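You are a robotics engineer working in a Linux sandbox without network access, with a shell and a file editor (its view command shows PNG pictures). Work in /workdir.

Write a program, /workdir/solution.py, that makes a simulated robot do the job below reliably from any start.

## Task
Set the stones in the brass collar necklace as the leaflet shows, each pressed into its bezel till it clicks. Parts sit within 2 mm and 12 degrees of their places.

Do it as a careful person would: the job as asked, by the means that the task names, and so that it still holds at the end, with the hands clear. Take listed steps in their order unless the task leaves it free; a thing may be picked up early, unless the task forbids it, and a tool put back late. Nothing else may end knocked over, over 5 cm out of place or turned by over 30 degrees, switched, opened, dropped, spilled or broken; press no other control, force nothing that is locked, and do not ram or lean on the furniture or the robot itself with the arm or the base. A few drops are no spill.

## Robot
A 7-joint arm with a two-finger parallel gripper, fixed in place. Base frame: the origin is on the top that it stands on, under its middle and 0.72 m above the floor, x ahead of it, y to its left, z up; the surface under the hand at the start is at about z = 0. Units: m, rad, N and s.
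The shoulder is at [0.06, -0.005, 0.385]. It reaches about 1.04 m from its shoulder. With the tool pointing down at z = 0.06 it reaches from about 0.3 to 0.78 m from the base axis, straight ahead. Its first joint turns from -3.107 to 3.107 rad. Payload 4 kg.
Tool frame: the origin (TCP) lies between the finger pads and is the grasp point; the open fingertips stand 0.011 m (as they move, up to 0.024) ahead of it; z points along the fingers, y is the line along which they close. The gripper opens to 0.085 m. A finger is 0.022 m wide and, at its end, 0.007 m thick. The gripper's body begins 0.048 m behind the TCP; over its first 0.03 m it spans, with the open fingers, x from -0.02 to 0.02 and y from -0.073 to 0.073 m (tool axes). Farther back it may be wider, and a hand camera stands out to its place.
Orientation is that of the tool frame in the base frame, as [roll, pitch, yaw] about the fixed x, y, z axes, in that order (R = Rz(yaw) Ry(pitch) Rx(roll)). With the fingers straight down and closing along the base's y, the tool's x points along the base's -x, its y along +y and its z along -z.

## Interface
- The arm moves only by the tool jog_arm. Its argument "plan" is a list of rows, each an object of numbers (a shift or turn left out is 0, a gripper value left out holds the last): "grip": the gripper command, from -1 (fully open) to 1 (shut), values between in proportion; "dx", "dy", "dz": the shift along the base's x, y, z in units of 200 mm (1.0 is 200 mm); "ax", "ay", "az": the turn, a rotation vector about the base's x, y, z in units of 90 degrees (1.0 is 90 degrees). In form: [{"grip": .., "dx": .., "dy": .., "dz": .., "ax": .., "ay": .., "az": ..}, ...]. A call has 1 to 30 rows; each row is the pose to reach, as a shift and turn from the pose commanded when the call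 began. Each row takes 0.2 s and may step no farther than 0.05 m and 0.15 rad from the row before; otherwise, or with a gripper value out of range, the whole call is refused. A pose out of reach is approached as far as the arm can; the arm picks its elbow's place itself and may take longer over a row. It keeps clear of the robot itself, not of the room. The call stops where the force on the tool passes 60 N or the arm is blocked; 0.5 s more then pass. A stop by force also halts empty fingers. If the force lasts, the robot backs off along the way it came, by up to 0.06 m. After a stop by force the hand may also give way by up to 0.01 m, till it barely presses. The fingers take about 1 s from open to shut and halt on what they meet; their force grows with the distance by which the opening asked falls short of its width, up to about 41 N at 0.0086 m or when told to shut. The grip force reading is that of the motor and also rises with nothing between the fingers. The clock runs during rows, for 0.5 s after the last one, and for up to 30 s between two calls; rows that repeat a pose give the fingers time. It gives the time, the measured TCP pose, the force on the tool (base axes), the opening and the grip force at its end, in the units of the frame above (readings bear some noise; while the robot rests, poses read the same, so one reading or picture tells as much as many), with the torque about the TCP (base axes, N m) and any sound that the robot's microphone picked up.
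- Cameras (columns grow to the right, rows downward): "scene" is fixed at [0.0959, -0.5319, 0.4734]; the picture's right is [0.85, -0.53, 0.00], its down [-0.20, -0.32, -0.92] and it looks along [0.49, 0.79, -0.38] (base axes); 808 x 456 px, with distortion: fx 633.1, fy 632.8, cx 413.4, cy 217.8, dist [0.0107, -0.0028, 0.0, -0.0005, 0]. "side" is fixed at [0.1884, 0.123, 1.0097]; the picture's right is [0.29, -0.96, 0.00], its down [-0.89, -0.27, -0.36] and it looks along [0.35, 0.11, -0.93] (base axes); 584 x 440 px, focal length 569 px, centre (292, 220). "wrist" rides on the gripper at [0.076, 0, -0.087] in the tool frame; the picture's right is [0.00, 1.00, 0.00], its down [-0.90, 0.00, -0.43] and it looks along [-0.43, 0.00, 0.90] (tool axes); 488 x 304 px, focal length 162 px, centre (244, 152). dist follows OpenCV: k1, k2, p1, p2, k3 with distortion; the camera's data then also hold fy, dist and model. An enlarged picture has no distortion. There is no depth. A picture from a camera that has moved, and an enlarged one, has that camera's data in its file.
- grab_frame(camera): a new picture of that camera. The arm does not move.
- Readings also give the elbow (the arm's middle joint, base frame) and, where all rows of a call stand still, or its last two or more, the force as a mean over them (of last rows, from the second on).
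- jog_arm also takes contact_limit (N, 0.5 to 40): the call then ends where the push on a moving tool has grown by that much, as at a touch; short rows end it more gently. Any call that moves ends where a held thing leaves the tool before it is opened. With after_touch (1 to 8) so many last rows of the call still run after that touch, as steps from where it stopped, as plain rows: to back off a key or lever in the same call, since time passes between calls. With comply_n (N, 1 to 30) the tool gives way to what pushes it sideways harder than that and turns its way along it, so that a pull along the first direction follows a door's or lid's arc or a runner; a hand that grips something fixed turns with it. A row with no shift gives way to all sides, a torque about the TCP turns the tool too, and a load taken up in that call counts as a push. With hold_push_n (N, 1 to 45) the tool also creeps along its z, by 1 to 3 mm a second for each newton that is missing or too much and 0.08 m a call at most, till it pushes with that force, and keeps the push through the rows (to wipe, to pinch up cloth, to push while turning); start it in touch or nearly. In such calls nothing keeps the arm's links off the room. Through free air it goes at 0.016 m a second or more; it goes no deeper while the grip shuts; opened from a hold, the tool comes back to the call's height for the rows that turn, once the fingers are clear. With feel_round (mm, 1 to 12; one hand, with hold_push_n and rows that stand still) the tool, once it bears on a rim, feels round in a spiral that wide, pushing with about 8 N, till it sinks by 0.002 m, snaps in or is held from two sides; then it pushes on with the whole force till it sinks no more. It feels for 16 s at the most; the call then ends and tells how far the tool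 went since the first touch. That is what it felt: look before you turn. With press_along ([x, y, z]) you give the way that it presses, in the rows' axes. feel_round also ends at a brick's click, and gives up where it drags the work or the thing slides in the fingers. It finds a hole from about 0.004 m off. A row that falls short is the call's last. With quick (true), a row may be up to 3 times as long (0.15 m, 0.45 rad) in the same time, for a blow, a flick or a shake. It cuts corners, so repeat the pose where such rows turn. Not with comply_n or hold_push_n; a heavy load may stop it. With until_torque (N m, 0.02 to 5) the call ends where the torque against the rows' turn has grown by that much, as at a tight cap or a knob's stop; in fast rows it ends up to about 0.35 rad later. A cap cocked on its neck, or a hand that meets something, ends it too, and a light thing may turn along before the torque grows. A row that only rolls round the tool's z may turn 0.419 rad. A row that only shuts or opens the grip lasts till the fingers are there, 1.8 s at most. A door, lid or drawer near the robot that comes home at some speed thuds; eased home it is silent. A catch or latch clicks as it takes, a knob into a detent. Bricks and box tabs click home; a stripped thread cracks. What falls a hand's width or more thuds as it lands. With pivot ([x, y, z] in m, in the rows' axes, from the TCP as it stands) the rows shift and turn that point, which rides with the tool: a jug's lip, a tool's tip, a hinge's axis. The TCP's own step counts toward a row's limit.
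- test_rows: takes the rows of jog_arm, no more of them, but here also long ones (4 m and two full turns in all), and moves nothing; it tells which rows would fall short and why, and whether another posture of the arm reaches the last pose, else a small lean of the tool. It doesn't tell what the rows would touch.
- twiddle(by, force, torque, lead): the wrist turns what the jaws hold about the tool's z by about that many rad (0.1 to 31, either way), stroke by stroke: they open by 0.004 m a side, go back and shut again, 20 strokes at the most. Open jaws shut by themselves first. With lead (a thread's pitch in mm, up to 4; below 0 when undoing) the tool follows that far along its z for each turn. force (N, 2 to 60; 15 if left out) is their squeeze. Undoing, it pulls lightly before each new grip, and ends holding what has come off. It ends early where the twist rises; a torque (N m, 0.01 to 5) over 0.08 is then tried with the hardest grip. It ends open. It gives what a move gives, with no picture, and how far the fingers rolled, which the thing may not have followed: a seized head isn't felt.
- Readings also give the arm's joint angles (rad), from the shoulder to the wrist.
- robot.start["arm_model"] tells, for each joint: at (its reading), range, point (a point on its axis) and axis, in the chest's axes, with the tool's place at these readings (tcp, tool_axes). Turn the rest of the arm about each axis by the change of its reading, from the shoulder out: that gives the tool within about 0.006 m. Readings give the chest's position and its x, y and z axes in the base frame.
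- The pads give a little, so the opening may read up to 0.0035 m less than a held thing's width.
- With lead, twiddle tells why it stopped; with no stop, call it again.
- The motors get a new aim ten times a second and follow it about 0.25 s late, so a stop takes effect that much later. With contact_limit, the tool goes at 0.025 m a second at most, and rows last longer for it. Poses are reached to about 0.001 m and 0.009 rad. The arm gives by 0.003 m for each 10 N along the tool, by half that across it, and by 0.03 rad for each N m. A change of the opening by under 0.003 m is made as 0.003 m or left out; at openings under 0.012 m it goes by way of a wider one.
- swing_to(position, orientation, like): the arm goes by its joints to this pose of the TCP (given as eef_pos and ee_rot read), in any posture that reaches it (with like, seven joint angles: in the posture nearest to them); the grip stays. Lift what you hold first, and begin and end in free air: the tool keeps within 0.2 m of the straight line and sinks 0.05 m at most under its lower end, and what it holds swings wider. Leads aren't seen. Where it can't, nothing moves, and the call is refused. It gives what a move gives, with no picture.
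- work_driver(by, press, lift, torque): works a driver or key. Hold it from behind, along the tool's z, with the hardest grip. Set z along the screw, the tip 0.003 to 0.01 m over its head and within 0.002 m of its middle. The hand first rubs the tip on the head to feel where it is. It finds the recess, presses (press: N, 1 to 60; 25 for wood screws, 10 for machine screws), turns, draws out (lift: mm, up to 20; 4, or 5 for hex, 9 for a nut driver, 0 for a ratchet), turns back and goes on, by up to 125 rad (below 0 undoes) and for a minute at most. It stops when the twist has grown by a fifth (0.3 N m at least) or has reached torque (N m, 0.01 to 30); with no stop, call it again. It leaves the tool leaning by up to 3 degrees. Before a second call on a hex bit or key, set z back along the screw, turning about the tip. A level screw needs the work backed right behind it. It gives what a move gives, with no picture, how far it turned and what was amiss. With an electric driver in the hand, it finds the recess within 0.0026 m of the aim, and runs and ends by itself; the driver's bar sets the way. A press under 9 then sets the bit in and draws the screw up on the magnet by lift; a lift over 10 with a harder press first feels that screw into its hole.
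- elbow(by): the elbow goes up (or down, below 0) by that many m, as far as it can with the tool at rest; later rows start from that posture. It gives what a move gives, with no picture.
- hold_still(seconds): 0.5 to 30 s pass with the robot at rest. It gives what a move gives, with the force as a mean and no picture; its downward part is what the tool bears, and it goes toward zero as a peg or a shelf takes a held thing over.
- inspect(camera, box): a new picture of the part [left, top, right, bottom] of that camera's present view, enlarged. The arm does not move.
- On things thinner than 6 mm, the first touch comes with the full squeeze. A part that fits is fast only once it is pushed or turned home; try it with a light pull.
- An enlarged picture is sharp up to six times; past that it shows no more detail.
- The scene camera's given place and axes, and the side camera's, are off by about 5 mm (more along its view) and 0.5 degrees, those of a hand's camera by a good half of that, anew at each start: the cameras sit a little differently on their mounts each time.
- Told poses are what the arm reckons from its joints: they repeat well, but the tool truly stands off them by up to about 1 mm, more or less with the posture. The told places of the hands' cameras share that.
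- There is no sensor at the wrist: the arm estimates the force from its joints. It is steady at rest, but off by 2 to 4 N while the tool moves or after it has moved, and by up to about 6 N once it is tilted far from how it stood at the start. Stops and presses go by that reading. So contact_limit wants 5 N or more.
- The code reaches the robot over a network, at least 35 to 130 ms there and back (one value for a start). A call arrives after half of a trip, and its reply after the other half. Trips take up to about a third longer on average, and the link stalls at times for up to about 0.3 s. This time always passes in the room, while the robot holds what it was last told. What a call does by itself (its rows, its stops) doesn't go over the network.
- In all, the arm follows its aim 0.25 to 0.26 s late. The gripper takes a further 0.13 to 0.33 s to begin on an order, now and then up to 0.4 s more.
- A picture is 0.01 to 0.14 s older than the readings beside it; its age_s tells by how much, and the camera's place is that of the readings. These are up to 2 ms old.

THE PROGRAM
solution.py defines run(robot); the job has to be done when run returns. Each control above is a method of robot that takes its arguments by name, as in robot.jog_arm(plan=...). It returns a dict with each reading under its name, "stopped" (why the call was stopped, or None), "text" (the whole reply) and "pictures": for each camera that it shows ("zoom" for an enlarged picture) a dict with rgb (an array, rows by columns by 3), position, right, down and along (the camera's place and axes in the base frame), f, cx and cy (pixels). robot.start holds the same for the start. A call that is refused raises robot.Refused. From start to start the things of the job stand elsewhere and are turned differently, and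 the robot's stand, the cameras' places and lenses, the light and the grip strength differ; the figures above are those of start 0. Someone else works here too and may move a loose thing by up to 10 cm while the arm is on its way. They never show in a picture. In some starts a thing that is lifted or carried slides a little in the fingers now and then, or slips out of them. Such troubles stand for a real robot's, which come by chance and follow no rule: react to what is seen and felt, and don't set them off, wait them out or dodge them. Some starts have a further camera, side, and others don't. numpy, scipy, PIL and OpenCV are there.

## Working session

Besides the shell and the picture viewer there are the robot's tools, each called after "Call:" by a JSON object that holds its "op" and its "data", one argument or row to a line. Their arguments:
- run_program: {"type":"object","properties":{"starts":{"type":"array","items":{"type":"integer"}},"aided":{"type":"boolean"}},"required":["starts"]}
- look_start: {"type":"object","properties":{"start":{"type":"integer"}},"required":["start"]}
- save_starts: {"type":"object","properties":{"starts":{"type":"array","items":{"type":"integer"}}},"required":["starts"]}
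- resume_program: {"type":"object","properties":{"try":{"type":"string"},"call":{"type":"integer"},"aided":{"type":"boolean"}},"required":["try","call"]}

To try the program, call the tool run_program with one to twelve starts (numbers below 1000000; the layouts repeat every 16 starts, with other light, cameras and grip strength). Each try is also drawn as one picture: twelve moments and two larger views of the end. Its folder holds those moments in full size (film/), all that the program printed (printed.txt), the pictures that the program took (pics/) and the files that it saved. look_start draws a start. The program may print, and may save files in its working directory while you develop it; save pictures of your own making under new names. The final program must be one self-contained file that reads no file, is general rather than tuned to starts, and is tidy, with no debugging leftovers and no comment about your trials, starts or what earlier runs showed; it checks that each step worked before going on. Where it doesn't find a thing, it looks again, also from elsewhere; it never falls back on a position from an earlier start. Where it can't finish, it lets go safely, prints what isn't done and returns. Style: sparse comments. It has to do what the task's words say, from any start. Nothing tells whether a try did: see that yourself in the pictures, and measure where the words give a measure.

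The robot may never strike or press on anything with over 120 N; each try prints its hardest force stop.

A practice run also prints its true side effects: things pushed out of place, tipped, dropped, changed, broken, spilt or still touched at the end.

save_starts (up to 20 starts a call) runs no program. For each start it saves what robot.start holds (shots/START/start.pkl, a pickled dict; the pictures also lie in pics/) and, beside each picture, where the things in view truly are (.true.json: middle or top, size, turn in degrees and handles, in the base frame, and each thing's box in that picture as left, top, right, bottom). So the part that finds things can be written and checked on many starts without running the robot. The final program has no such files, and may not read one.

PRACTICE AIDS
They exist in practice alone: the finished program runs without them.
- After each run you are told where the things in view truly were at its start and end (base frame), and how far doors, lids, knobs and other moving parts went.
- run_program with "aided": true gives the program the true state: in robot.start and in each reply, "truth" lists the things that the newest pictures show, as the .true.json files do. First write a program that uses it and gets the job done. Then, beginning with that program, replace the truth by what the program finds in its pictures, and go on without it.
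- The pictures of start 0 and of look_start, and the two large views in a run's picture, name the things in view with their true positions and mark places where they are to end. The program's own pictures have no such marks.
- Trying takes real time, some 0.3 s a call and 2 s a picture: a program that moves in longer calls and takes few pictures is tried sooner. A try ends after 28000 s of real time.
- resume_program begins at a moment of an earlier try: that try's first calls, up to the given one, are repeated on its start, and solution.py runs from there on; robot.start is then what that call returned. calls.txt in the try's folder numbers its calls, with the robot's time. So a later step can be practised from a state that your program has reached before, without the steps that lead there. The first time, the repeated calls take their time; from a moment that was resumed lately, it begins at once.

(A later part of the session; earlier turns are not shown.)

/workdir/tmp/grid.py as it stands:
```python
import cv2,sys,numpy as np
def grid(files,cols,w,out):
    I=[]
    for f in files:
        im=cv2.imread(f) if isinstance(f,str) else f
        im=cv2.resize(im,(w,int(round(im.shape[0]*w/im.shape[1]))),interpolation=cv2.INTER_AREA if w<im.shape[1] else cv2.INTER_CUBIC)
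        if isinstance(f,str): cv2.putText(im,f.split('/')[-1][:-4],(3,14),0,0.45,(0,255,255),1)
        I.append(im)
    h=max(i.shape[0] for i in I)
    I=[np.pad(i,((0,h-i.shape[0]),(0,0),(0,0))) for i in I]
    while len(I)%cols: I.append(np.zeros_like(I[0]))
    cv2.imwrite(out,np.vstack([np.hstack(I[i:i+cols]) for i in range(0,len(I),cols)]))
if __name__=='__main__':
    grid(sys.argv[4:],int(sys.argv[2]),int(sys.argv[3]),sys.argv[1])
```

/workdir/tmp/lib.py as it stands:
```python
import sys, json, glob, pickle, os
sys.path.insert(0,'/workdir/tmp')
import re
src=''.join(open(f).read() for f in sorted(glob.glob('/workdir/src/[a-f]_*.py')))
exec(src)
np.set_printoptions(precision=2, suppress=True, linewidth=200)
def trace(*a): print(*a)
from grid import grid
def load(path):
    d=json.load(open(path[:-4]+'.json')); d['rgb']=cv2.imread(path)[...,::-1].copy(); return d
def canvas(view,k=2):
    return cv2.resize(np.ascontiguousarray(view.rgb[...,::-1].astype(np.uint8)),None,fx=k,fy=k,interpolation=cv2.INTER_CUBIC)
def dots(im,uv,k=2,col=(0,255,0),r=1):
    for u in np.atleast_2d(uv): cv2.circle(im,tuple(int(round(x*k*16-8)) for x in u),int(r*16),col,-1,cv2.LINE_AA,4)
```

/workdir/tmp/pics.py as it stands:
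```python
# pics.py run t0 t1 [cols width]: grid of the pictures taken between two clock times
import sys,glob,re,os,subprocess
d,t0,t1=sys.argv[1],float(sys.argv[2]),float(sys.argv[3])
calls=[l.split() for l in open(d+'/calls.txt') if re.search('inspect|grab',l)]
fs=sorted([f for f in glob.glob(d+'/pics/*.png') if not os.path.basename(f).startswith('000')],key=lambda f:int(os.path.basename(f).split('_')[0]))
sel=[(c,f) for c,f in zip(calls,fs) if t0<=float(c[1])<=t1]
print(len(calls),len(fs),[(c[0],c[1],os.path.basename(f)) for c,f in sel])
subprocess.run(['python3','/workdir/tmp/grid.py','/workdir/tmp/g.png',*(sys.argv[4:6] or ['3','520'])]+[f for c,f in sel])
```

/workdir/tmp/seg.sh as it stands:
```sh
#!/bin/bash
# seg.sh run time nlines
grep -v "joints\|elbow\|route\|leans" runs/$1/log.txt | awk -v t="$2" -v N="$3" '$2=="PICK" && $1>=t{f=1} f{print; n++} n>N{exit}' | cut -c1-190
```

```bash
cd /workdir; python3 tmp/story.py runs/030_start40 runs/030_start35 runs/030_start38; grep -n "survey" runs/030_start*/log.txt | cut -c1-420
```

```text
===== runs/030_start40
 s10
100 red [-66.2 4.2]: | G OK
137 white [-48.1 -13.9]: | G OK
172 red [-25.3 -25.5]: | G OK
206 white [ 0. -29.5]: | G OK
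241 red [ 25.3 -25.5]: | G OK
276 white [ 48.1 -13.9]: | G OK
314 red [66.2 4.2]: | ex173 g(-0.8>0.9) s1 TF s1 | ex167 g(-0.8>0.7) w6.5/15 LOST s1 | TF TF TF TF TF notop gone s1 TF TF TF TF TF s1 TF TF TF TF TF s19 | ex168 g(-0.5>1.0) w10.0/15 pd | gone s8 | ex90 g(0.9>-0.6) w7.5/16 LOST s1 | ex90 g(0.9>-0.6) w7.3/16 LOST s1 | ex90 nog | ex90 nog | ex90 nog | ex90 nog | ex90 nog | ex90 nog | ex93 nog | ex90 nog | ex90 nog | ex90 nog | ex91 nog | ex90 nog | ex91 nog | ex90 nog | ex90 nog | ex90 nog | ex90 nog | ex90 nog | ex90 nog | ex90 nog | ex90 g(0.9>-0.6) w6.5/16 LOST s70
===== runs/030_start35
 s10
96 red [-66.2 4.2]: | G OK
132 white [-48.1 -13.9]: | G OK
170 red [-25.3 -25.5]: | G OK
203 white [ 0. -29.5]: | G OK
241 red [ 25.3 -25.5]: | G OK
275 white [ 48.1 -13.9]: | G OK
314 red [66.2 4.2]: | ex175 g(-0.8>0.9) pd | ex90 g(-0.1>1.0) pd | ex0 G OK
460 teal [-65.7 -38.1]: | G OK
495 blue [-34.5 -53.9]: | G OK
535 teal [ 0. -59.5]: | G OK
570 blue [ 34.5 -53.9]: | g(-0.3>-0.3) pd | G OK
630 teal [ 65.7 -38.1]: | g(-0.6>-0.6) pd | G OK
694 orange [-35. -88.]: | ex7 g(-0.8>-0.8) pd | G OK
773 green [ 0. -92.2]: | G OK
807 orange [ 35. -88.]: | gone s1 | ex0 g(-0.5>-0.5) pd | G OK
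===== runs/030_start38
61 red [-66.2 4.2]: | G OK
96 white [-48.1 -13.9]: | G OK
132 red [-25.3 -25.5]: | G OK
165 white [ 0. -29.5]: | G OK
201 red [ 25.3 -25.5]: | G OK
233 white [ 48.1 -13.9]: | G OK
269 red [66.2 4.2]: | g(-0.3>-0.3) pd | G OK
341 teal [-65.7 -38.1]: | G OK
381 blue [-34.5 -53.9]: | G OK
420 teal [ 0. -59.5]: | G OK
464 blue [ 34.5 -53.9]: | g(-0.3>-0.3) pd | G LOST s1 | ex1 G OK
562 teal [ 65.7 -38.1]: | g(-0.5>-0.5) pd | G OK
634 orange [-35. -88.]: | g(-0.3>-0.3) pd | ex179 g(-0.6>1.0) s1 | ex2 G OK
744 green [ 0. -92.2]: | G OK
777 orange [ 35. -88.]: | g(-0.3>-0.3) pd | g(0.0>0.0) pd | g(0.0>0.0) pd | g(0.0>0.0) pd | g(0.0>0.0) pd | g(0.0>0.0) pd | g(0.0>0.0) pd | g(0.0>0.0) pd | g(0.0>0.0) pd | ex1 g(0.0>0.0) pd | g(0.0>0.0) pd | g(0.0>0.0) pd | g(0.0>0.0) pd | g(0.0>0.0) pd | ex2 g(0.0>0.0) pd | ex3 g(0.0>0.0) pd | g(0.0>0.0) pd | ex1 g(0.0>0.0) pd | g(0.0>0.0) pd | ex1 g(0.0>0.0) pd | g(0.0>0.0) pd | g(0.0>0.0) pd | g(0.0>0.0) pd | ex2 g(0.0>0.0) pd | g(0.0>0.0) pd | ex2 g(0.0>0.0) pd | g(0.0>0.0) pd | g(0.0>0.0) pd | g(0.0>0.0) pd | g(0.0>0.0) pd | g(0.0>0.0) pd | g(0.0>0.0) pd | g(0.0>0.0) pd | ex2 g(0.0>0.0) pd | g(0.0>0.0) pd | ex1 g(0.0>0.0) pd | g(0.0>0.0) pd | g(0.0>0.0) pd | g(0.0>0.0) pd | g(0.0>0.0) pd | g(0.0>0.0) pd | g(0.0>0.0) pd | ex2 g(0.0>0.0) pd | g(0.0>0.0) pd | ex1 g(0.0>0.0) pd
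runs/030_start32/log.txt:36:survey 15 [('blue', -255.0, 18.0), ('green', -144.0, -43.0), ('red', -200.0, -43.0), ('red', -144.0, -103.0), ('teal', -255.0, -43.0), ('teal', -200.0, -103.0), ('white', -200.0, 18.0), ('white', -255.0, -103.0), ('blue', 200.0, -43.0), ('orange', 256.0, -43.0), ('orange', 144.0, -103.0), ('red', 200.0, 18.0), ('red', 200.0, -104.0), ('teal', 256.0, -103.0), ('white', 144.0, -43.0)]
runs/030_start33/log.txt:36:survey 15 [('blue', -255.0, 18.0), ('green', -144.0, -43.0), ('red', -200.0, -43.0), ('red', -144.0, -103.0), ('teal', -255.0, -43.0), ('teal', -200.0, -103.0), ('white', -200.0, 18.0), ('white', -255.0, -103.0), ('blue', 200.0, -43.0), ('orange', 256.0, -43.0), ('orange', 145.0, -103.0), ('red', 200.0, 18.0), ('red', 200.0, -103.0), ('teal', 256.0, -103.0), ('white', 145.0, -43.0)]
runs/030_start34/log.txt:36:survey 15 [('blue', -255.0, 18.0), ('green', -144.0, -43.0), ('red', -200.0, -42.0), ('red', -144.0, -103.0), ('teal', -255.0, -42.0), ('teal', -199.0, -103.0), ('white', -200.0, 18.0), ('white', -255.0, -103.0), ('blue', 201.0, -43.0), ('orange', 256.0, -43.0), ('orange', 145.0, -103.0), ('red', 200.0, 18.0), ('red', 200.0, -103.0), ('teal', 256.0, -103.0), ('white', 145.0, -43.0)]
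runs/030_start35/log.txt:36:survey 13 [('blue', -256.0, 18.0), ('green', -144.0, -43.0), ('red', -144.0, -103.0), ('red', -200.0, -43.0), ('teal', -255.0, -43.0), ('teal', -200.0, -103.0), ('white', -200.0, 18.0), ('white', -255.0, -103.0), ('blue', 200.0, -44.0), ('orange', 255.0, -44.0), ('red', 200.0, 17.0), ('teal', 256.0, -104.0), ('white', 145.0, -44.0)]
runs/030_start36/log.txt:36:survey 15 [('blue', -255.0, 17.0), ('green', -144.0, -44.0), ('red', -200.0, -43.0), ('red', -144.0, -104.0), ('teal', -255.0, -44.0), ('teal', -199.0, -105.0), ('white', -200.0, 17.0), ('white', -255.0, -104.0), ('blue', 200.0, -42.0), ('orange', 256.0, -42.0), ('orange', 145.0, -102.0), ('red', 200.0, 19.0), ('red', 200.0, -103.0), ('teal', 256.0, -103.0), ('white', 144.0, -42.0)]
runs/030_start37/log.txt:36:survey 15 [('blue', -255.0, 18.0), ('green', -144.0, -43.0), ('red', -200.0, -43.0), ('red', -144.0, -104.0), ('teal', -255.0, -43.0), ('teal', -199.0, -104.0), ('white', -200.0, 17.0), ('white', -255.0, -103.0), ('blue', 201.0, -43.0), ('orange', 256.0, -43.0), ('orange', 145.0, -103.0), ('red', 200.0, 18.0), ('red', 200.0, -103.0), ('teal', 257.0, -104.0), ('white', 145.0, -42.0)]
runs/030_start38/log.txt:36:survey 15 [('blue', -255.0, 17.0), ('green', -144.0, -43.0), ('red', -199.0, -43.0), ('red', -144.0, -104.0), ('teal', -255.0, -43.0), ('teal', -199.0, -103.0), ('white', -199.0, 18.0), ('white', -255.0, -103.0), ('blue', 200.0, -42.0), ('orange', 256.0, -42.0), ('orange', 145.0, -102.0), ('red', 200.0, 19.0), ('red', 200.0, -102.0), ('teal', 256.0, -102.0), ('white', 145.0, -42.0)]
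runs/030_start39/log.txt:38:survey 15 [('blue', -255.0, 19.0), ('green', -144.0, -42.0), ('red', -200.0, -42.0), ('red', -144.0, -103.0), ('teal', -255.0, -42.0), ('teal', -200.0, -103.0), ('white', -200.0, 18.0), ('white', -255.0, -102.0), ('blue', 200.0, -43.0), ('orange', 145.0, -103.0), ('orange', 256.0, -43.0), ('red', 200.0, 18.0), ('red', 200.0, -103.0), ('teal', 256.0, -103.0), ('white', 145.0, -43.0)]
runs/030_start40/log.txt:36:survey 13 [('blue', -255.0, 18.0), ('green', -144.0, -43.0), ('red', -144.0, -103.0), ('red', -200.0, -43.0), ('teal', -199.0, -103.0), ('teal', -255.0, -43.0), ('white', -200.0, 18.0), ('white', -255.0, -103.0), ('blue', 200.0, -42.0), ('orange', 256.0, -42.0), ('red', 200.0, 19.0), ('teal', 255.0, -103.0), ('white', 145.0, -42.0)]
runs/030_start41/log.txt:38:survey 15 [('blue', -255.0, 18.0), ('green', -144.0, -43.0), ('red', -200.0, -43.0), ('red', -144.0, -103.0), ('teal', -255.0, -44.0), ('teal', -199.0, -104.0), ('white', -200.0, 18.0), ('white', -255.0, -103.0), ('blue', 201.0, -43.0), ('orange', 145.0, -103.0), ('orange', 256.0, -43.0), ('red', 200.0, 18.0), ('red', 200.0, -104.0), ('teal', 256.0, -104.0), ('white', 145.0, -43.0)]
runs/030_start42/log.txt:36:survey 15 [('blue', -255.0, 18.0), ('green', -144.0, -43.0), ('red', -200.0, -43.0), ('red', -144.0, -104.0), ('teal', -256.0, -42.0), ('teal', -199.0, -105.0), ('white', -199.0, 17.0), ('white', -255.0, -104.0), ('blue', 200.0, -42.0), ('orange', 145.0, -102.0), ('orange', 256.0, -42.0), ('red', 200.0, 19.0), ('red', 200.0, -103.0), ('teal', 256.0, -103.0), ('white', 145.0, -42.0)]
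runs/030_start43/log.txt:36:survey 15 [('blue', -255.0, 18.0), ('green', -144.0, -43.0), ('red', -200.0, -43.0), ('red', -144.0, -103.0), ('teal', -255.0, -43.0), ('teal', -199.0, -104.0), ('white', -200.0, 18.0), ('white', -255.0, -103.0), ('blue', 200.0, -43.0), ('orange', 256.0, -43.0), ('orange', 145.0, -103.0), ('red', 200.0, 18.0), ('red', 200.0, -104.0), ('teal', 256.0, -104.0), ('white', 145.0, -43.0)]
```

```bash
cd /workdir; sed -n 20,40p runs/030_start40/log.txt | cut -c1-220; tmp/seg.sh 030_start40 314 40; python3 tmp/pics.py runs/030_start40 55 101 3 520
```

```text
refine 0.7568 12 [0.25 0.39 0.02 4.71]
  scale 0.6388
  scale 0.6309
mount [ 3.72 -0.45 -1.68 -1.07  2.4   5.02] collar [ 244.59  383.84   24.3  4711.04]
  view 13 13 [ 0.11  0.02  0.   -0.07]
  view 14 13 [-0.24  0.19  0.    0.84]
  view 14 14 [-0.11 -0.16  0.    0.04]
  view 11 11 [-0.1  -0.02  0.   -2.38]
  view 12 12 [ 0.05 -0.18  0.   -0.43]
  view 15 15 [ 0.06  0.02  0.   -0.37]
  view 13 13 [-0.09 -0.01  0.   -0.06]
  view 12 12 [0.03 0.09 0.   2.05]
      > out of reach, approached as far as the arm can: row 1
    elbow [ 1.43  0.81  0.36  1.89 -0.52  0.53 -1.59] [-0.12  0.31 -0.5 ]
    joints [ 1.67  1.02  0.45  1.03 -0.31  1.19 -1.81] twist -2.0087 pitch 0.1 bend 1.1536 r 0.6353 elbow off 0.0611
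    joints [ 1.62  0.46  0.17  2.47  0.54  0.39 -2.51] twist -2.0179 pitch 0.3 bend 0.3337 r 0.2539 elbow off 0.0196
survey 13 [('blue', -255.0, 18.0), ('green', -144.0, -43.0), ('red', -144.0, -103.0), ('red', -200.0, -43.0), ('teal', -199.0, -103.0), ('teal', -255.0, -43.0), ('white', -200.0, 18.0), ('white', -255.0, -103.0), ('blue'
  search red [-0.07  0.  ]
    joints [ 1.29  0.75 -0.12  1.59  0.23  0.85 -2.06] twist -1.8894 pitch 0.1 bend 0.8313 r 0.5098 elbow off -0.0264
  search red (-0.075, 0.065)
    joints [ 1.19  0.79 -0.11  1.5   0.23  0.89 -1.94] twist -1.7785 pitch 0.1 bend 0.8721 r 0.5336 elbow off -0.0266
314 PICK red [66.2  4.2] attempt 0
  top [ 199.95 -102.17    0.  ] 90.1 edges 1.0 False
      > out of reach, approached as far as the arm can: row 1
  examined 4 cost 0.3923 tilt 172.8915 level 0.0 edges 1.0 at [ 200.1  -102.49    0.  ]
      > out of reach, approached as far as the arm can: row 1
  slant [-0.05  0.24  1.65] z 1.6498 miss 0.2498 yaw 0.0 edges 1.0 con 0.7415
  grasp twist -27 pitch -0.75 0.9385 opening 0.0243 direct False foot [-7.99  0.   29.32]
  closed 13.5 of 14.2591 foot [-8.17 -0.   28.89] F 14.4
  LOST 0.0092 [194.83 -66.73  53.7 ] stopped in row 3: the held thing left the tool; the commanded pose is now the measured one
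  search red [ 0.2 -0.1]
      > out of reach, approached as far as the arm can: row 1
  TRAVEL FAILED stopped in row 1: the held thing left the tool; the commande [0.18 0.19 0.08] [0.1  0.24 0.17] 0.1 [0.679, 0.99, 0.131, 2.026, -0.51, 0.916, 0.052]
  search red (0.22, -0.075)
370 PICK red [66.2  4.2] attempt 1
  top [249.32 -68.71   0.  ] 90.1 edges 1.0 False
      > out of reach, approached as far as the arm can: row 1
  examined 4 cost -0.4491 tilt 167.0577 level 0.0 edges 1.0 at [249.81 -68.49   0.  ]
      > out of reach, approached as far as the arm can: row 1
  slant [-0.18 -0.66 -2.32] z -2.3197 miss 0.6425 yaw 0.0 edges 0.6964 con 0.364
  grasp twist -28 pitch -0.75 0.6804 opening 0.0251 direct False foot [-2.31  0.   32.12]
  closed 6.5 of 15.0773 foot [-2.59 -0.   32.81] F 0.0
  LOST 0.0085 [258.49 -38.84  53.8 ] None
  search red [ 0.25 -0.07]
424 PICK red [66.2  4.2] attempt 2
      > out of reach, approached as far as the arm can: row 1
      > out of reach, approached as far as the arm can: row 1 (row 1: the arm would meet the robot's body; short by 0.027 m and 0.0 rad)
  TRAVEL FAILED None [0.16 0.18 0.16] [0.21 0.12 0.16] 0.3 [1.902, 0.609, 0.867, 2.41, -0.457, 0.595, -1.977]
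      > out of reach, approached as far as the arm can: row 1
      > out of reach, approached as far as the arm can: row 1 (row 1: the arm would meet the robot's body; short by 0.027 m and 0.0 rad)
  TRAVEL FAILED None [0.16 0.18 0.16] [0.21 0.12 0.16] 0.3 [1.902, 0.609, 0.867, 2.41, -0.457, 0.595, -1.977]
      > out of reach, approached as far as the arm can: row 1
      > out of reach, approached as far as the arm can: row 1 (row 1: the arm would meet the robot's body; short by 0.038 m and 0.035 rad)
  TRAVEL FAILED None [0.16 0.18 0.16] [0.18 0.4  0.38] 0.0 [1.902, 0.611, 0.867, 2.407, -0.457, 0.597, -1.979]
      > out of reach, approached as far as the arm can: row 1 (row 1: the arm would meet the robot's body; short by 0.039 m and 0.035 rad)
  TRAVEL FAILED None [0.16 0.18 0.16] [0.18 0.4  0.38] 0.0 [1.902, 0.611, 0.867, 2.407, -0.457, 0.597, -1.979]
      > out of reach, approached as far as the arm can: row 1 (row 1: the arm would meet the robot's body; short by 0.027 m and 0.0 rad)
  TRAVEL FAILED None [0.16 0.18 0.16] [0.21 0.12 0.16] 0.3 [1.902, 0.611, 0.867, 2.407, -0.457, 0.597, -1.979]
  no top view
  gone from the top view
  search red [ 0.25 -0.08]
      > out of reach, approached as far as the arm can: row 1
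264 264 [('43', '57.1', '051_zoom.png'), ('46', '63.7', '055_zoom.png'), ('49', '67.8', '059_zoom.png'), ('52', '70.8', '062_zoom.png'), ('55', '73.8', '066_zoom.png'), ('58', '77.4', '069_zoom.png'), ('61', '80.8', '073_zoom.png'), ('64', '84.0', '076_zoom.png'), ('67', '88.4', '080_zoom.png'), ('70', '91.9', '083_zoom.png'), ('73', '97.1', '087_zoom.png'), ('76', '100.2', '090_zoom.png')]
```

View /workdir/tmp/g.png

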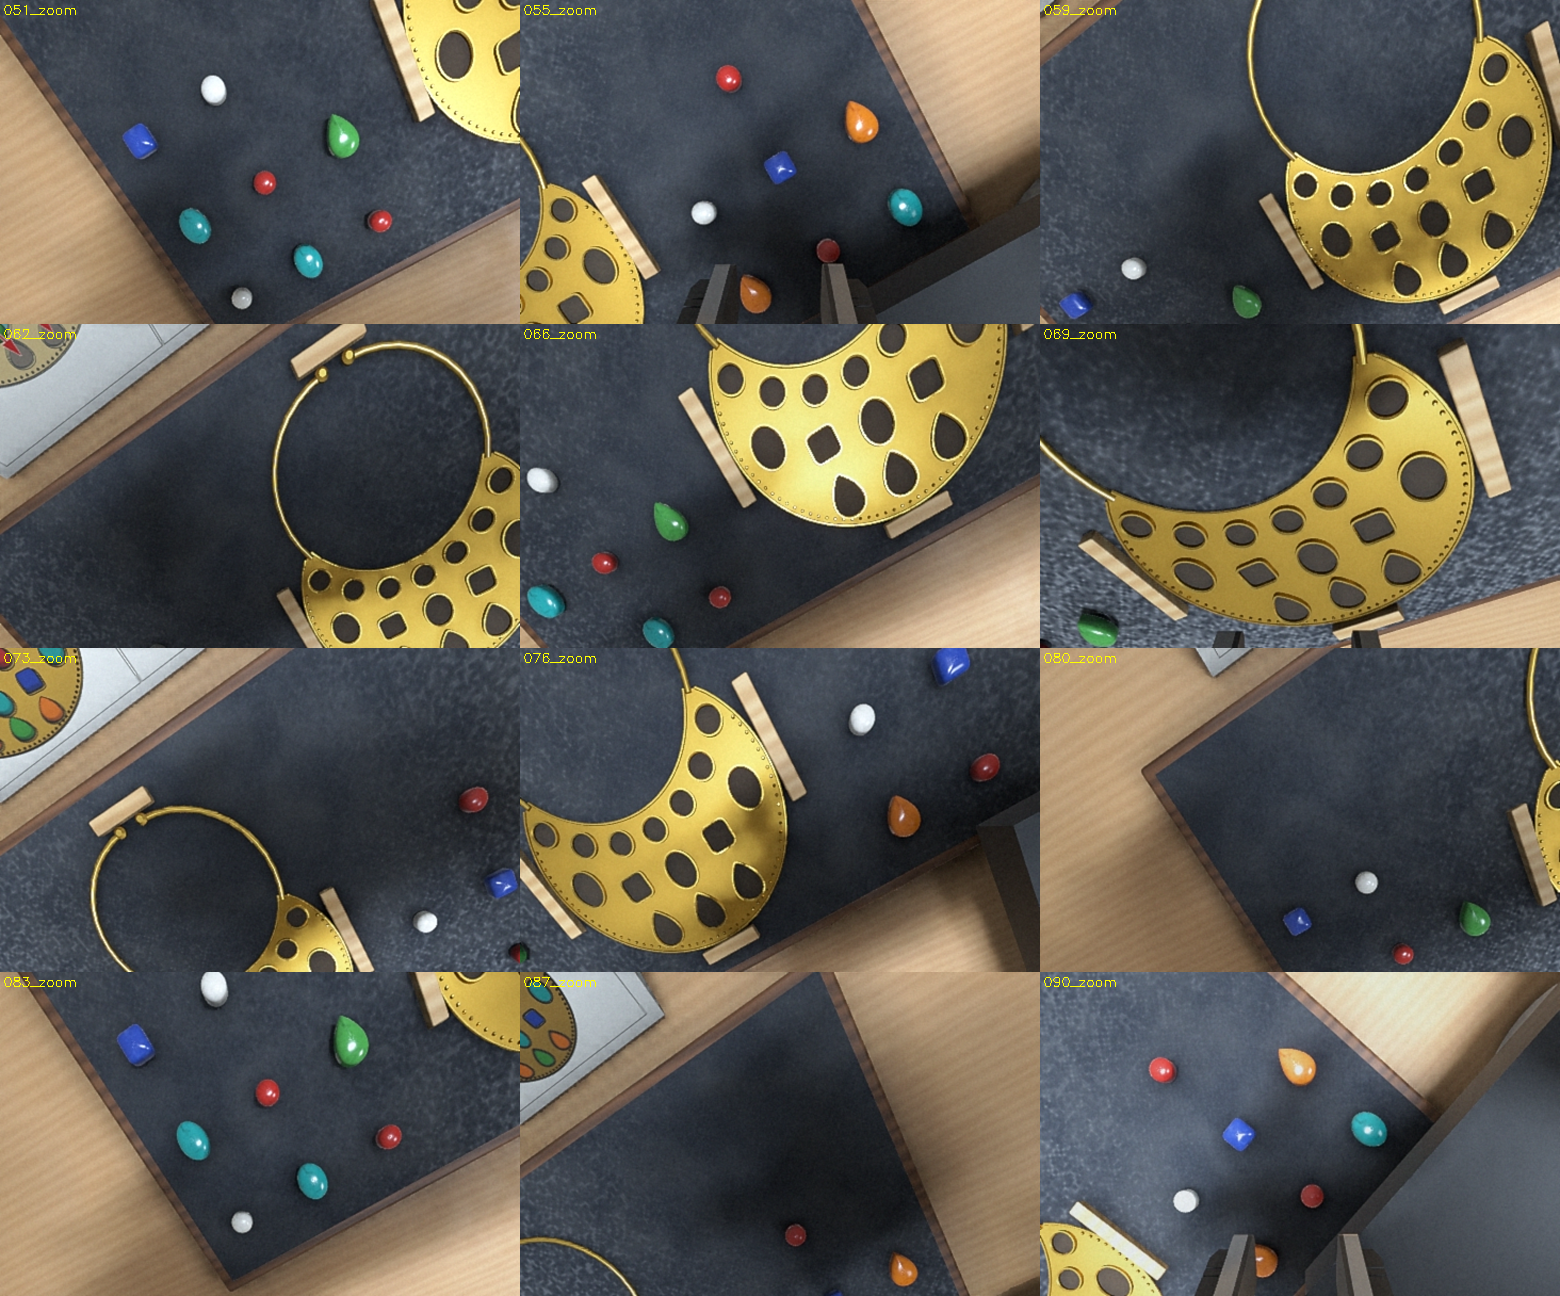

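```bash
cd /workdir; grep -v "joints\|elbow\|route" runs/030_start38/log.txt | awk '$2=="PICK" && $1>=634{f=1} f{print; n++} n>34{exit}' | cut -c1-200; python3 tmp/pics.py runs/030_start38 660 715 4 400
```

```text
634 PICK orange [-35. -88.] attempt 0
  top [ 145.28 -102.17    3.8 ] 0.2 edges 1.0 True
  slant [ 0.4   0.43 -0.16] z 3.6422 miss 0.5897 yaw -0.4584 edges 1.0 con 0.8185
  grasp twist -40 pitch -0.3 -0.3 opening 0.028 direct False foot [ 9.51  0.   25.47]
  closed 18.1 of 17.9688 foot [10.3   0.   25.18] F 16.6
  put down [ 0.12  0.49 -0.8 ] [1.0, 0.3, 2.2] stopped in row 6: the force on the tool changed by as much as was asked; the commanded pose now lies on the row's line, as far along as the tool got
659 PICK orange [-35. -88.] attempt 1
  top [-0.36 38.7   0.  ] -1.1 edges 1.0 False
   leans [(2, 0.16), (1, 0.15), (20, 0.62), (48, 1.13), (162, 1.04), (179, 0.14), (180, 0.16)]
   leans [(2, 0.14), (1, 0.14), (19, 0.6), (49, 1.14), (162, 1.04), (179, 0.12), (180, 0.14)]
   leans [(8, 0.54), (3, 0.54), (40, 1.0), (51, 0.97), (162, 1.15), (179, 0.21), (179, 0.18)]
  examined 4 cost 0.1234 tilt 179.2745 level -2.2907 edges 1.0 at [-0.27 38.7  -2.29]
  slant [ 0.19 -0.29 -0.49] z -2.7821 miss 0.3418 yaw 4.2017 edges 1.0 con 0.7646
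  grasp twist 20 pitch -0.6 0.9834 opening 0.0354 direct False foot [-7.87  0.   29.94]
  closed 24.3 of 25.4378 foot [-7.33 -0.   28.64] F 1.9
  LOST 0.0167 [-31.21  45.22  54.1 ] None
  search orange [-0.    0.03]
693 PICK orange [-35. -88.] attempt 2
  top [ 5.69 39.93  0.  ] -21.9 edges 1.0 False
   leans [(4, 0.18), (3, 0.18), (28, 0.86), (52, 1.32), (153, 1.14), (179, 0.26), (180, 0.21)]
   leans [(2, 0.18), (3, 0.18), (25, 0.95), (52, 1.32), (153, 1.2), (180, 0.21), (180, 0.2)]
  examined 4 cost 0.1812 tilt 2.0257 level 0.0 edges 1.0 at [ 5.7  39.93  0.  ]
  slant [-0.03 -0.01  0.42] z 0.4232 miss 0.0385 yaw -0.275 edges 1.0 con 0.8676
  grasp twist -71 pitch 0.0 0.0 opening 0.028 direct True foot [ 0.   0.  28.2]
  closed 18.1 of 17.9688 foot [-0.12  0.   27.89] F 43.2
  held [ 0.5 -0.2 -0. ] 0.6 edges 0.9464
  collar shift [-1.3   0.92 -0.  ]
  aim [ 0.08  0.06 -0.85] miss 0.1166 held [ 0.38 -0.    0.  ] 0.9 edges 0.8571
   settle 1 [-0.04  0.12 -0.51] [-0.18 -0.19 -0.04]
   land [-0.19  0.37  2.91] F [ 0.5 -0.5  0. ]
   land [0.11 0.47 2.71] F [-0.4 -0.8  4.7]
   press 30.6 [-0.5, -0.4, 9.0] 12 [-0.38 -0.69 -3.61]
   press 30.4 [-1.6, -0.9, 13.5] 12 [-0.55 -0.75 -5.41]
   press 29.8 [-1.7, -1.3, 16.3] 13 [-0.69 -0.38 -6.81]
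  DONE
236 236 [('547', '661.7', '598_zoom.png'), ('550', '665.4', '601_zoom.png'), ('553', '670.7', '604_zoom.png'), ('556', '675.4', '607_zoom.png'), ('559', '681.7', '610_zoom.png'), ('569', '693.3', '621_zoom.png'), ('572', '696.2', '624_zoom.png'), ('575', '701.2', '627_zoom.png'), ('578', '706.1', '630_zoom.png'), ('581', '711.4', '633_zoom.png')]
```

View /workdir/tmp/g.png

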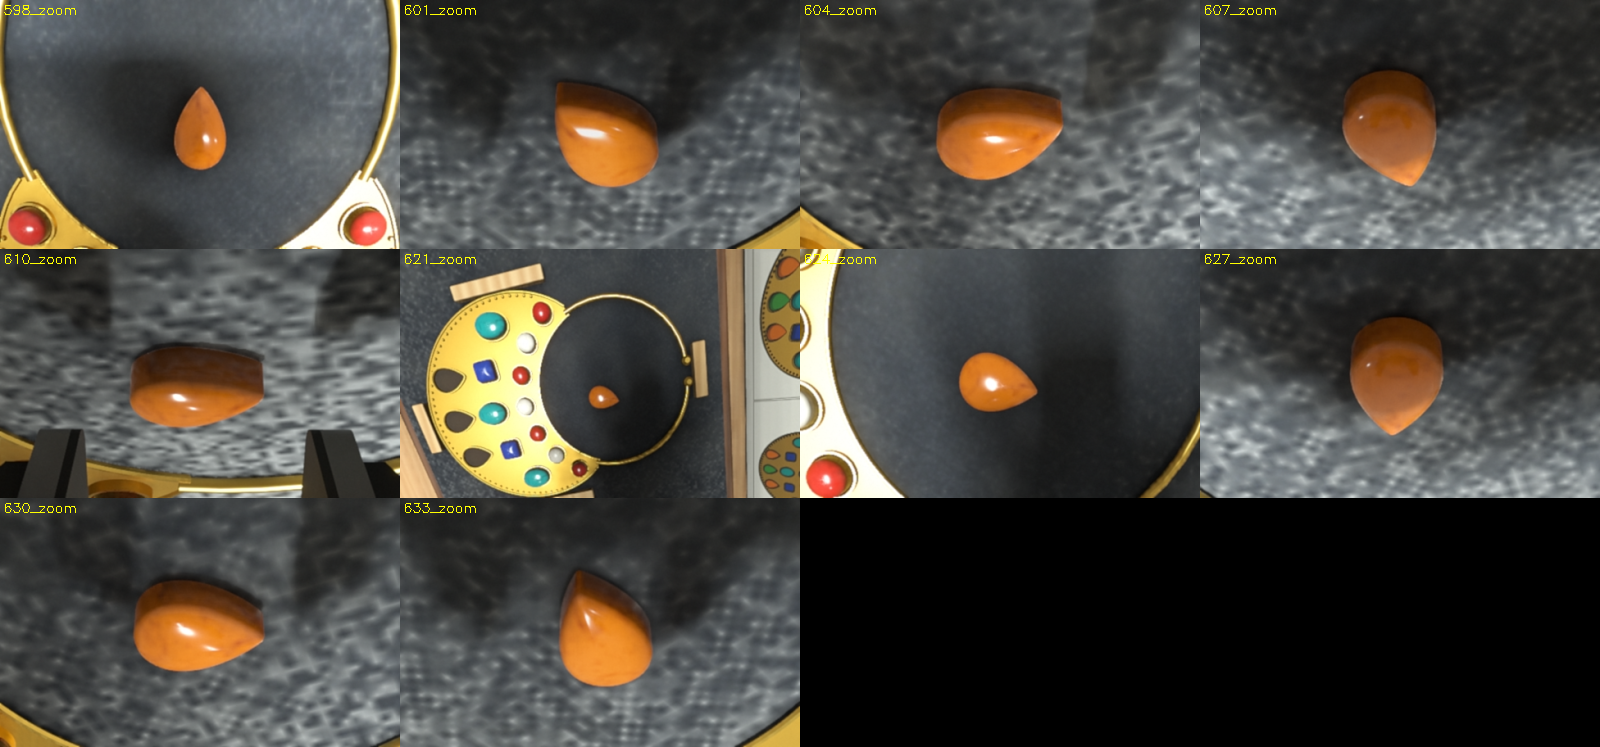

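```bash
cd /workdir; awk '$2=="PICK" && $1>=424{f=1} f{print; n++} n>75{exit}' runs/030_start40/log.txt | cut -c1-200 | awk 'NR>18' | grep -v "out of reach, approached as far as the arm can: row 1$"; cat tmp/ev.py
```

```text
      > out of reach, approached as far as the arm can: row 1 (row 1: the arm would meet the robot's body; short by 0.039 m and 0.035 rad)
    joints [ 1.9   0.61  0.87  2.41 -0.46  0.6  -1.98] twist -2.5926 pitch 0.0 bend 1.2532 r 0.42 elbow off 0.1374
  TRAVEL FAILED None [0.16 0.18 0.16] [0.18 0.4  0.38] 0.0 [1.902, 0.611, 0.867, 2.407, -0.457, 0.597, -1.979]
  route 6 0.24 [0.01 0.   0.  ]
      > out of reach, approached as far as the arm can: row 1 (row 1: the arm would meet the robot's body; short by 0.027 m and 0.0 rad)
    joints [ 1.9   0.61  0.87  2.41 -0.46  0.6  -1.98] twist 2.4959 pitch 0.3 bend 0.4612 r 0.2598 elbow off 0.2443
  TRAVEL FAILED None [0.16 0.18 0.16] [0.21 0.12 0.16] 0.3 [1.902, 0.611, 0.867, 2.407, -0.457, 0.597, -1.979]
  no top view
  gone from the top view
  search red [ 0.25 -0.08]
    elbow [ 1.9   0.61  0.87  2.41 -0.46  0.6  -1.98] [0. 0. 0.]
      > out of reach, approached as far as the arm can: row 1 (row 1: the arm would meet the robot's body; short by 0.028 m and 0.105 rad)
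    joints [ 1.9   0.61  0.87  2.41 -0.46  0.6  -1.98] twist -2.5344 pitch 0.1 bend 0.5738 r 0.2419 elbow off 0.1489
  TRAVEL FAILED None [0.16 0.18 0.16] [0.15 0.2  0.21] 0.1 [1.902, 0.611, 0.867, 2.407, -0.457, 0.597, -1.979]
    elbow [ 1.9   0.61  0.87  2.41 -0.46  0.6  -1.98] [0. 0. 0.]
      > out of reach, approached as far as the arm can: row 1 (row 1: the arm would meet the robot's body; short by 0.028 m and 0.105 rad)
    joints [ 1.9   0.61  0.87  2.41 -0.46  0.6  -1.98] twist -2.5344 pitch 0.1 bend 0.5738 r 0.2419 elbow off 0.1489
  TRAVEL FAILED None [0.16 0.18 0.16] [0.15 0.2  0.21] 0.1 [1.902, 0.611, 0.867, 2.407, -0.457, 0.597, -1.979]
    elbow [ 1.9   0.61  0.87  2.41 -0.46  0.6  -1.98] [0. 0. 0.]
      > out of reach, approached as far as the arm can: row 1 (row 1: the arm would meet the robot's body; short by 0.039 m and 0.035 rad)
    joints [ 1.9   0.61  0.87  2.41 -0.46  0.6  -1.98] twist -2.5939 pitch 0.0 bend 1.2532 r 0.42 elbow off 0.1371
  TRAVEL FAILED None [0.16 0.18 0.16] [0.18 0.4  0.38] 0.0 [1.902, 0.611, 0.867, 2.407, -0.457, 0.597, -1.979]
      > out of reach, approached as far as the arm can: row 1 (row 1: the arm would meet the robot's body; short by 0.039 m and 0.035 rad)
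    joints [ 1.9   0.61  0.87  2.41 -0.46  0.6  -1.98] twist -2.5939 pitch 0.0 bend 1.2532 r 0.42 elbow off 0.1371
  TRAVEL FAILED None [0.16 0.18 0.16] [0.18 0.4  0.38] 0.0 [1.902, 0.611, 0.867, 2.407, -0.457, 0.597, -1.979]
      > out of reach, approached as far as the arm can: row 1 (row 1: the arm would meet the robot's body; short by 0.028 m and 0.105 rad)
    joints [ 1.9   0.61  0.87  2.41 -0.46  0.6  -1.98] twist -2.5344 pitch 0.1 bend 0.5738 r 0.2419 elbow off 0.1489
  TRAVEL FAILED None [0.16 0.18 0.16] [0.15 0.2  0.21] 0.1 [1.902, 0.611, 0.867, 2.407, -0.457, 0.597, -1.979]
  search red (0.22, -0.075)
    elbow [ 1.9   0.61  0.87  2.41 -0.46  0.6  -1.98] [0. 0. 0.]
      > out of reach, approached as far as the arm can: row 1 (row 1: the arm would meet the robot's body; short by 0.013 m and 0.105 rad)
    joints [ 1.9   0.61  0.87  2.41 -0.46  0.6  -1.98] twist -2.3202 pitch 0.1 bend 0.383 r 0.2502 elbow off 0.1214
  TRAVEL FAILED None [0.16 0.18 0.16] [0.13 0.22 0.17] 0.1 [1.902, 0.611, 0.867, 2.407, -0.457, 0.597, -1.979]
    elbow [ 1.9   0.61  0.87  2.41 -0.46  0.6  -1.98] [0. 0. 0.]
      > out of reach, approached as far as the arm can: row 1 (row 1: the arm would meet the robot's body; short by 0.013 m and 0.105 rad)
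    joints [ 1.9   0.61  0.87  2.41 -0.46  0.6  -1.98] twist -2.3202 pitch 0.1 bend 0.383 r 0.2502 elbow off 0.1214
  TRAVEL FAILED None [0.16 0.18 0.16] [0.13 0.22 0.17] 0.1 [1.902, 0.611, 0.867, 2.407, -0.457, 0.597, -1.979]
    elbow [ 1.9   0.61  0.87  2.41 -0.46  0.6  -1.98] [0. 0. 0.]
      > out of reach, approached as far as the arm can: row 1 (row 1: the arm would meet the robot's body; short by 0.039 m and 0.035 rad)
    joints [ 1.9   0.61  0.87  2.41 -0.46  0.6  -1.98] twist -2.5939 pitch 0.0 bend 1.2532 r 0.42 elbow off 0.1371
  TRAVEL FAILED None [0.16 0.18 0.16] [0.18 0.4  0.38] 0.0 [1.902, 0.611, 0.867, 2.407, -0.457, 0.597, -1.979]
      > out of reach, approached as far as the arm can: row 1 (row 1: the arm would meet the robot's body; short by 0.039 m and 0.035 rad)
    joints [ 1.9   0.61  0.87  2.41 -0.46  0.6  -1.98] twist -2.5939 pitch 0.0 bend 1.2532 r 0.42 elbow off 0.1371
  TRAVEL FAILED None [0.16 0.18 0.16] [0.18 0.4  0.38] 0.0 [1.902, 0.611, 0.867, 2.407, -0.457, 0.597, -1.979]
      > out of reach, approached as far as the arm can: row 1 (row 1: the arm would meet the robot's body; short by 0.013 m and 0.105 rad)
    joints [ 1.9   0.61  0.87  2.41 -0.46  0.6  -1.98] twist -2.3202 pitch 0.1 bend 0.383 r 0.2502 elbow off 0.1214
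  TRAVEL FAILED None [0.16 0.18 0.16] [0.13 0.22 0.17] 0.1 [1.902, 0.611, 0.867, 2.407, -0.457, 0.597, -1.979]
  search red (0.22, 0.065)
    elbow [ 1.9   0.61  0.87  2.41 -0.46  0.6  -1.98] [0. 0. 0.]
    joints [ 1.37  0.5   0.64  2.29 -0.42  0.5  -1.38] twist -1.8658 pitch 0.1 bend 0.4533 r 0.3116 elbow off 0.087
  search red (0.075, -0.075)
exec(open('/workdir/tmp/ex.py').read().split("if __name__")[0])
def trace(*a): pass
DATA=[]
for r in sorted(glob.glob('/workdir/runs/*/leans.pkl')):
    seen=[]
    for d in pickle.load(open(r,'rb')):
        key=(d[0],tuple(d[5]['centre']),d[5]['tilt'])
        if seen.count(key)<2 and np.linalg.norm(d[3][:2]-d[5]['centre'][:2])<0.008 and len(d[1])>=3: DATA.append(d)
        seen.append(key)
def tilt(R): return np.degrees(np.arccos(np.clip(R[2,2],-1,1)))
def sheet(idx,fits,name='g.png',size=200):
    rows=[]
    for i in idx:
        colour,pics,mount,m,ground,t,felt,plate=DATA[i]
        c,R,mid=fits[i][:3]
        pts=(body(SHAPE[colour])-UP*0.006)@R.T
        row=[]
        for p in pics:
            v=View(p,mount)
            row.append(tile(v,m,[(trace_outline(v,colour,m),(0,255,0)),(v.project(silhouette(v,pts,np.r_[mid,0])+mid)[::2],(255,255,0))],size))
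        row+=[np.zeros_like(row[0])]*(4-len(row)); im=np.hstack(row)
        cv2.putText(im,'%d: true %d fit %.0f c %.2f'%(i,t['tilt'],tilt(R),c),(3,14),0,0.5,(0,255,255)); rows.append(im)
    if len(rows)%2: rows.append(np.zeros_like(rows[0]))
    cv2.imwrite(name,np.vstack([np.hstack(rows[i:i+2]) for i in range(0,len(rows),2)]))
def one(i):
    colour,pics,mount,m,ground,t,felt,plate=DATA[i]
    return find_lean([View(p,mount) for p in pics],colour,m,ground-0.0005)
if __name__=='__main__':
    from multiprocessing import Pool
    fits=Pool(os.cpu_count()).map(one,range(len(DATA)))
    bad=[i for i,f in enumerate(fits) if abs(tilt(f[1])-DATA[i][5]['tilt'])>20]
    print(os.cpu_count(),len(DATA),len(bad),[(i,DATA[i][0],DATA[i][5]['tilt'],round(tilt(fits[i][1])),round(float(fits[i][0]),2),'p'*int(DATA[i][7])) for i in bad])
    pickle.dump(fits,open('fits.pkl','wb'))
    sheet(bad[:12],fits)
```

```bash
cd /workdir; cat tmp/ex.py | head -30; cat src/x7.py; ls runs/030_start38/pics | sed -n 1,6p; cat runs/030_start38/pics/598_zoom.json; grep -c examined runs/030*/log.txt; grep "^mount" runs/030_start3[58]/log.txt runs/030_start40/log.txt
```

```text
# ex.py run colour x y(local mm) pic1 pic2 ...: draws the traced outlines and the fit
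exec(open('/workdir/tmp/lib.py').read())
def setting(run):
    L=open(run+'/log.txt').read()
    m=re.search(r'mount \[(.*?)\] collar \[(.*?)\]',L)
    return np.array(m[1].split(),float)/1e3,np.array(m[2].split(),float)/1e3
def tile(v,m,sets,size=300,span=0.04):
    k=size/(v.scale(m)*span); im=canvas(v,k)
    for uv,col in sets: dots(im,uv,k,col,1)
    c=(v.project(m)*k).astype(int); h=size//2
    return cv2.copyMakeBorder(im,h,h,h,h,0)[c[1]:c[1]+size,c[0]:c[0]+size]
def show(run,colour,xy,pics,ground):
    mount,collar=setting(run)
    views=[View(load(f'{run}/pics/{p}_zoom.png'),mount) for p in pics]
    m=place(collar,[xy[0]/1e3,xy[1]/1e3,ground+0.006])[0]
    c,R,mid=fit_lean(views,colour,m,collar[2]+ground-0.0005)
    print(c,np.degrees(np.arccos(min(1,R[2,2]))),local(collar,mid)*1e3)
    pts=(body(SHAPE[colour])-UP*0.006)@R.T
    return np.hstack([tile(v,m,[(trace_outline(v,colour,m),(0,255,0)),(v.project(silhouette(v,pts,np.r_[mid,0])+mid),(255,255,0))]) for v in views])
if __name__=='__main__':
    r='/workdir/runs/023_start2'
    cv2.imwrite('g.png',np.vstack([show(r,'red',(65.3,5.1),p,0.0024) for p in eval(sys.argv[1])]))


class Clumsy(Setter):
    rng = None
    dropped = set()
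    data = []
    chance = 1.0

    def truth(self, colour, p):
        T = self.arm.robot.grab_frame(camera="wrist").get("truth")
        T = T["things"] if isinstance(T, dict) else T
        T = [t for t in T or [] if t["name"].startswith(colour)]
        return min(T, key=lambda t: np.linalg.norm(np.array(t["centre"])[:2] - p[:2]), default=None)

    def examine(self, stone, top):
        middle, ground = stone.middle, self.ground(stone.middle)
        ok = super().examine(stone, top)
        t = self.truth(stone.colour, middle)
        if t:
            trace("  TRUE tilt", t["tilt"], "z", np.array(t["foot_top_z"]) * 1e3 - self.felt * 1e3, "off", (stone.pose[:2] - t["centre"][:2]) * 1e3, "plate", self.on_plate(middle))
            self.data.append((stone.colour, [v.picture for v in self.seen], self.arm.mount, middle, ground, t, self.felt, self.on_plate(middle)))
            pickle.dump(self.data, open("leans.pkl", "wb"))
        return ok

    def insert(self, bezel):
        arm, rng = self.arm, self.rng
        if bezel not in self.dropped and rng.random() < self.chance:
            self.dropped.add(bezel)
            goal = bezel.pose(self.collar)[:3]
            for _ in range(50):
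                k = min(1, rng.uniform(0.1, 1.3))
                p = arm.p + k * (goal - arm.p) + np.r_[rng.normal(0, 0.003, 2), 0]
                pose = Pose(np.r_[p[:2], self.cruise - (0.008 if k == 1 else 0)], arm.pose.heading + rng.uniform(-0.5, 0.5), rng.uniform(-0.6, 0.6))
                if self.allowed(pose, margin=0.015) and arm.bend(pose) > 0.15 and self.travel(pose):
                    way = (goal - arm.p) * [1, 1, 0]
                    way = way / (np.linalg.norm(way) + 1e-9) * rng.uniform(0, 0.06) * (k < 0.9)
                    if not self.allowed(pose.shifted(way)): way *= 0
                    arm.set_opening(0.03, now=False)
                    arm.send([(arm.aim_p + way * f, arm.aim_R) for f in (0.0, 0.25, 0.5, 0.75, 1)])
                    arm.set_opening(0.0)
                    trace("  INJECTED DROP at", local(self.tray, pose.p) * 1e3, pose.pitch)
                    self.holding()
                    return
        super().insert(bezel)


def run(robot):
    job = Clumsy(robot)
    job.rng = np.random.default_rng(int(abs(robot.start["eef_pos"][0]) * 1e5))
    try:
        job.find_collar(); job.touch_felt(); job.calibrate(); job.survey()
        for step in range(len(LEAFLET)):
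            try:
                job.do_step(step)
            except GiveUp as trouble:
                print("Stopped:", trouble)
                job.bezels = [b for b in job.bezels if b.filled or b.step > step]
    except GiveUp as trouble:
        print("Stopped:", trouble)
    job.withdraw()
    print(sum(bezel.done for bezel in job.bezels), "done")
000_scene.json
000_scene.png
000_side.json
000_side.png
000_wrist.json
000_wrist.png
{"position": [0.5046, 0.0386, 0.1663], "right": [-0.7077, -0.7065, -0.001], "down": [-0.6382, 0.6387, 0.4298], "along": [-0.303, 0.3049, -0.9029], "f": 417.3, "cx": 241.4, "cy": 357.5, "age_s": 0.048}runs/030_start32/log.txt:1
runs/030_start33/log.txt:2
runs/030_start34/log.txt:1
runs/030_start35/log.txt:5
runs/030_start36/log.txt:0
runs/030_start37/log.txt:3
runs/030_start38/log.txt:14
runs/030_start39/log.txt:1
runs/030_start40/log.txt:26
runs/030_start41/log.txt:1
runs/030_start42/log.txt:0
runs/030_start43/log.txt:0
runs/030_start35/log.txt:mount [ 3.92  0.76 -5.61  0.47 -6.9   2.2 ] collar [ 244.86  384.53   24.5  4713.02]
runs/030_start38/log.txt:mount [-0.48 -3.69  0.53  9.87  2.42 -0.59] collar [ 479.67   63.82   24.3  3924.87]
runs/030_start40/log.txt:mount [ 3.72 -0.45 -1.68 -1.07  2.4   5.02] collar [ 244.59  383.84   24.3  4711.04]
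```

```bash
cd /workdir; cat tmp/lib.py | head -30; python3 tmp/pics.py runs/030_start40 314 400 5 330;  python3 tmp/pics.py runs/030_start35 314 340 5 330 ; python3 tmp/pics.py runs/030_start40 314 400 5 330 >/dev/null
```

```text
import sys, json, glob, pickle, os
sys.path.insert(0,'/workdir/tmp')
import re
src=''.join(open(f).read() for f in sorted(glob.glob('/workdir/src/[a-f]_*.py')))
exec(src)
np.set_printoptions(precision=2, suppress=True, linewidth=200)
def trace(*a): print(*a)
from grid import grid
def load(path):
    d=json.load(open(path[:-4]+'.json')); d['rgb']=cv2.imread(path)[...,::-1].copy(); return d
def canvas(view,k=2):
    return cv2.resize(np.ascontiguousarray(view.rgb[...,::-1].astype(np.uint8)),None,fx=k,fy=k,interpolation=cv2.INTER_CUBIC)
def dots(im,uv,k=2,col=(0,255,0),r=1):
    for u in np.atleast_2d(uv): cv2.circle(im,tuple(int(round(x*k*16-8)) for x in u),int(r*16),col,-1,cv2.LINE_AA,4)
264 264 [('266', '316.6', '301_zoom.png'), ('270', '323.7', '305_zoom.png'), ('274', '330.2', '309_zoom.png'), ('278', '338.4', '314_zoom.png'), ('283', '352.1', '319_zoom.png'), ('294', '369.8', '331_zoom.png'), ('299', '384.9', '337_zoom.png'), ('304', '396.4', '343_zoom.png')]
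132 132 [('278', '319.4', '315_zoom.png'), ('282', '325.8', '319_zoom.png'), ('286', '334.0', '324_zoom.png'), ('290', '339.0', '328_zoom.png')]
```

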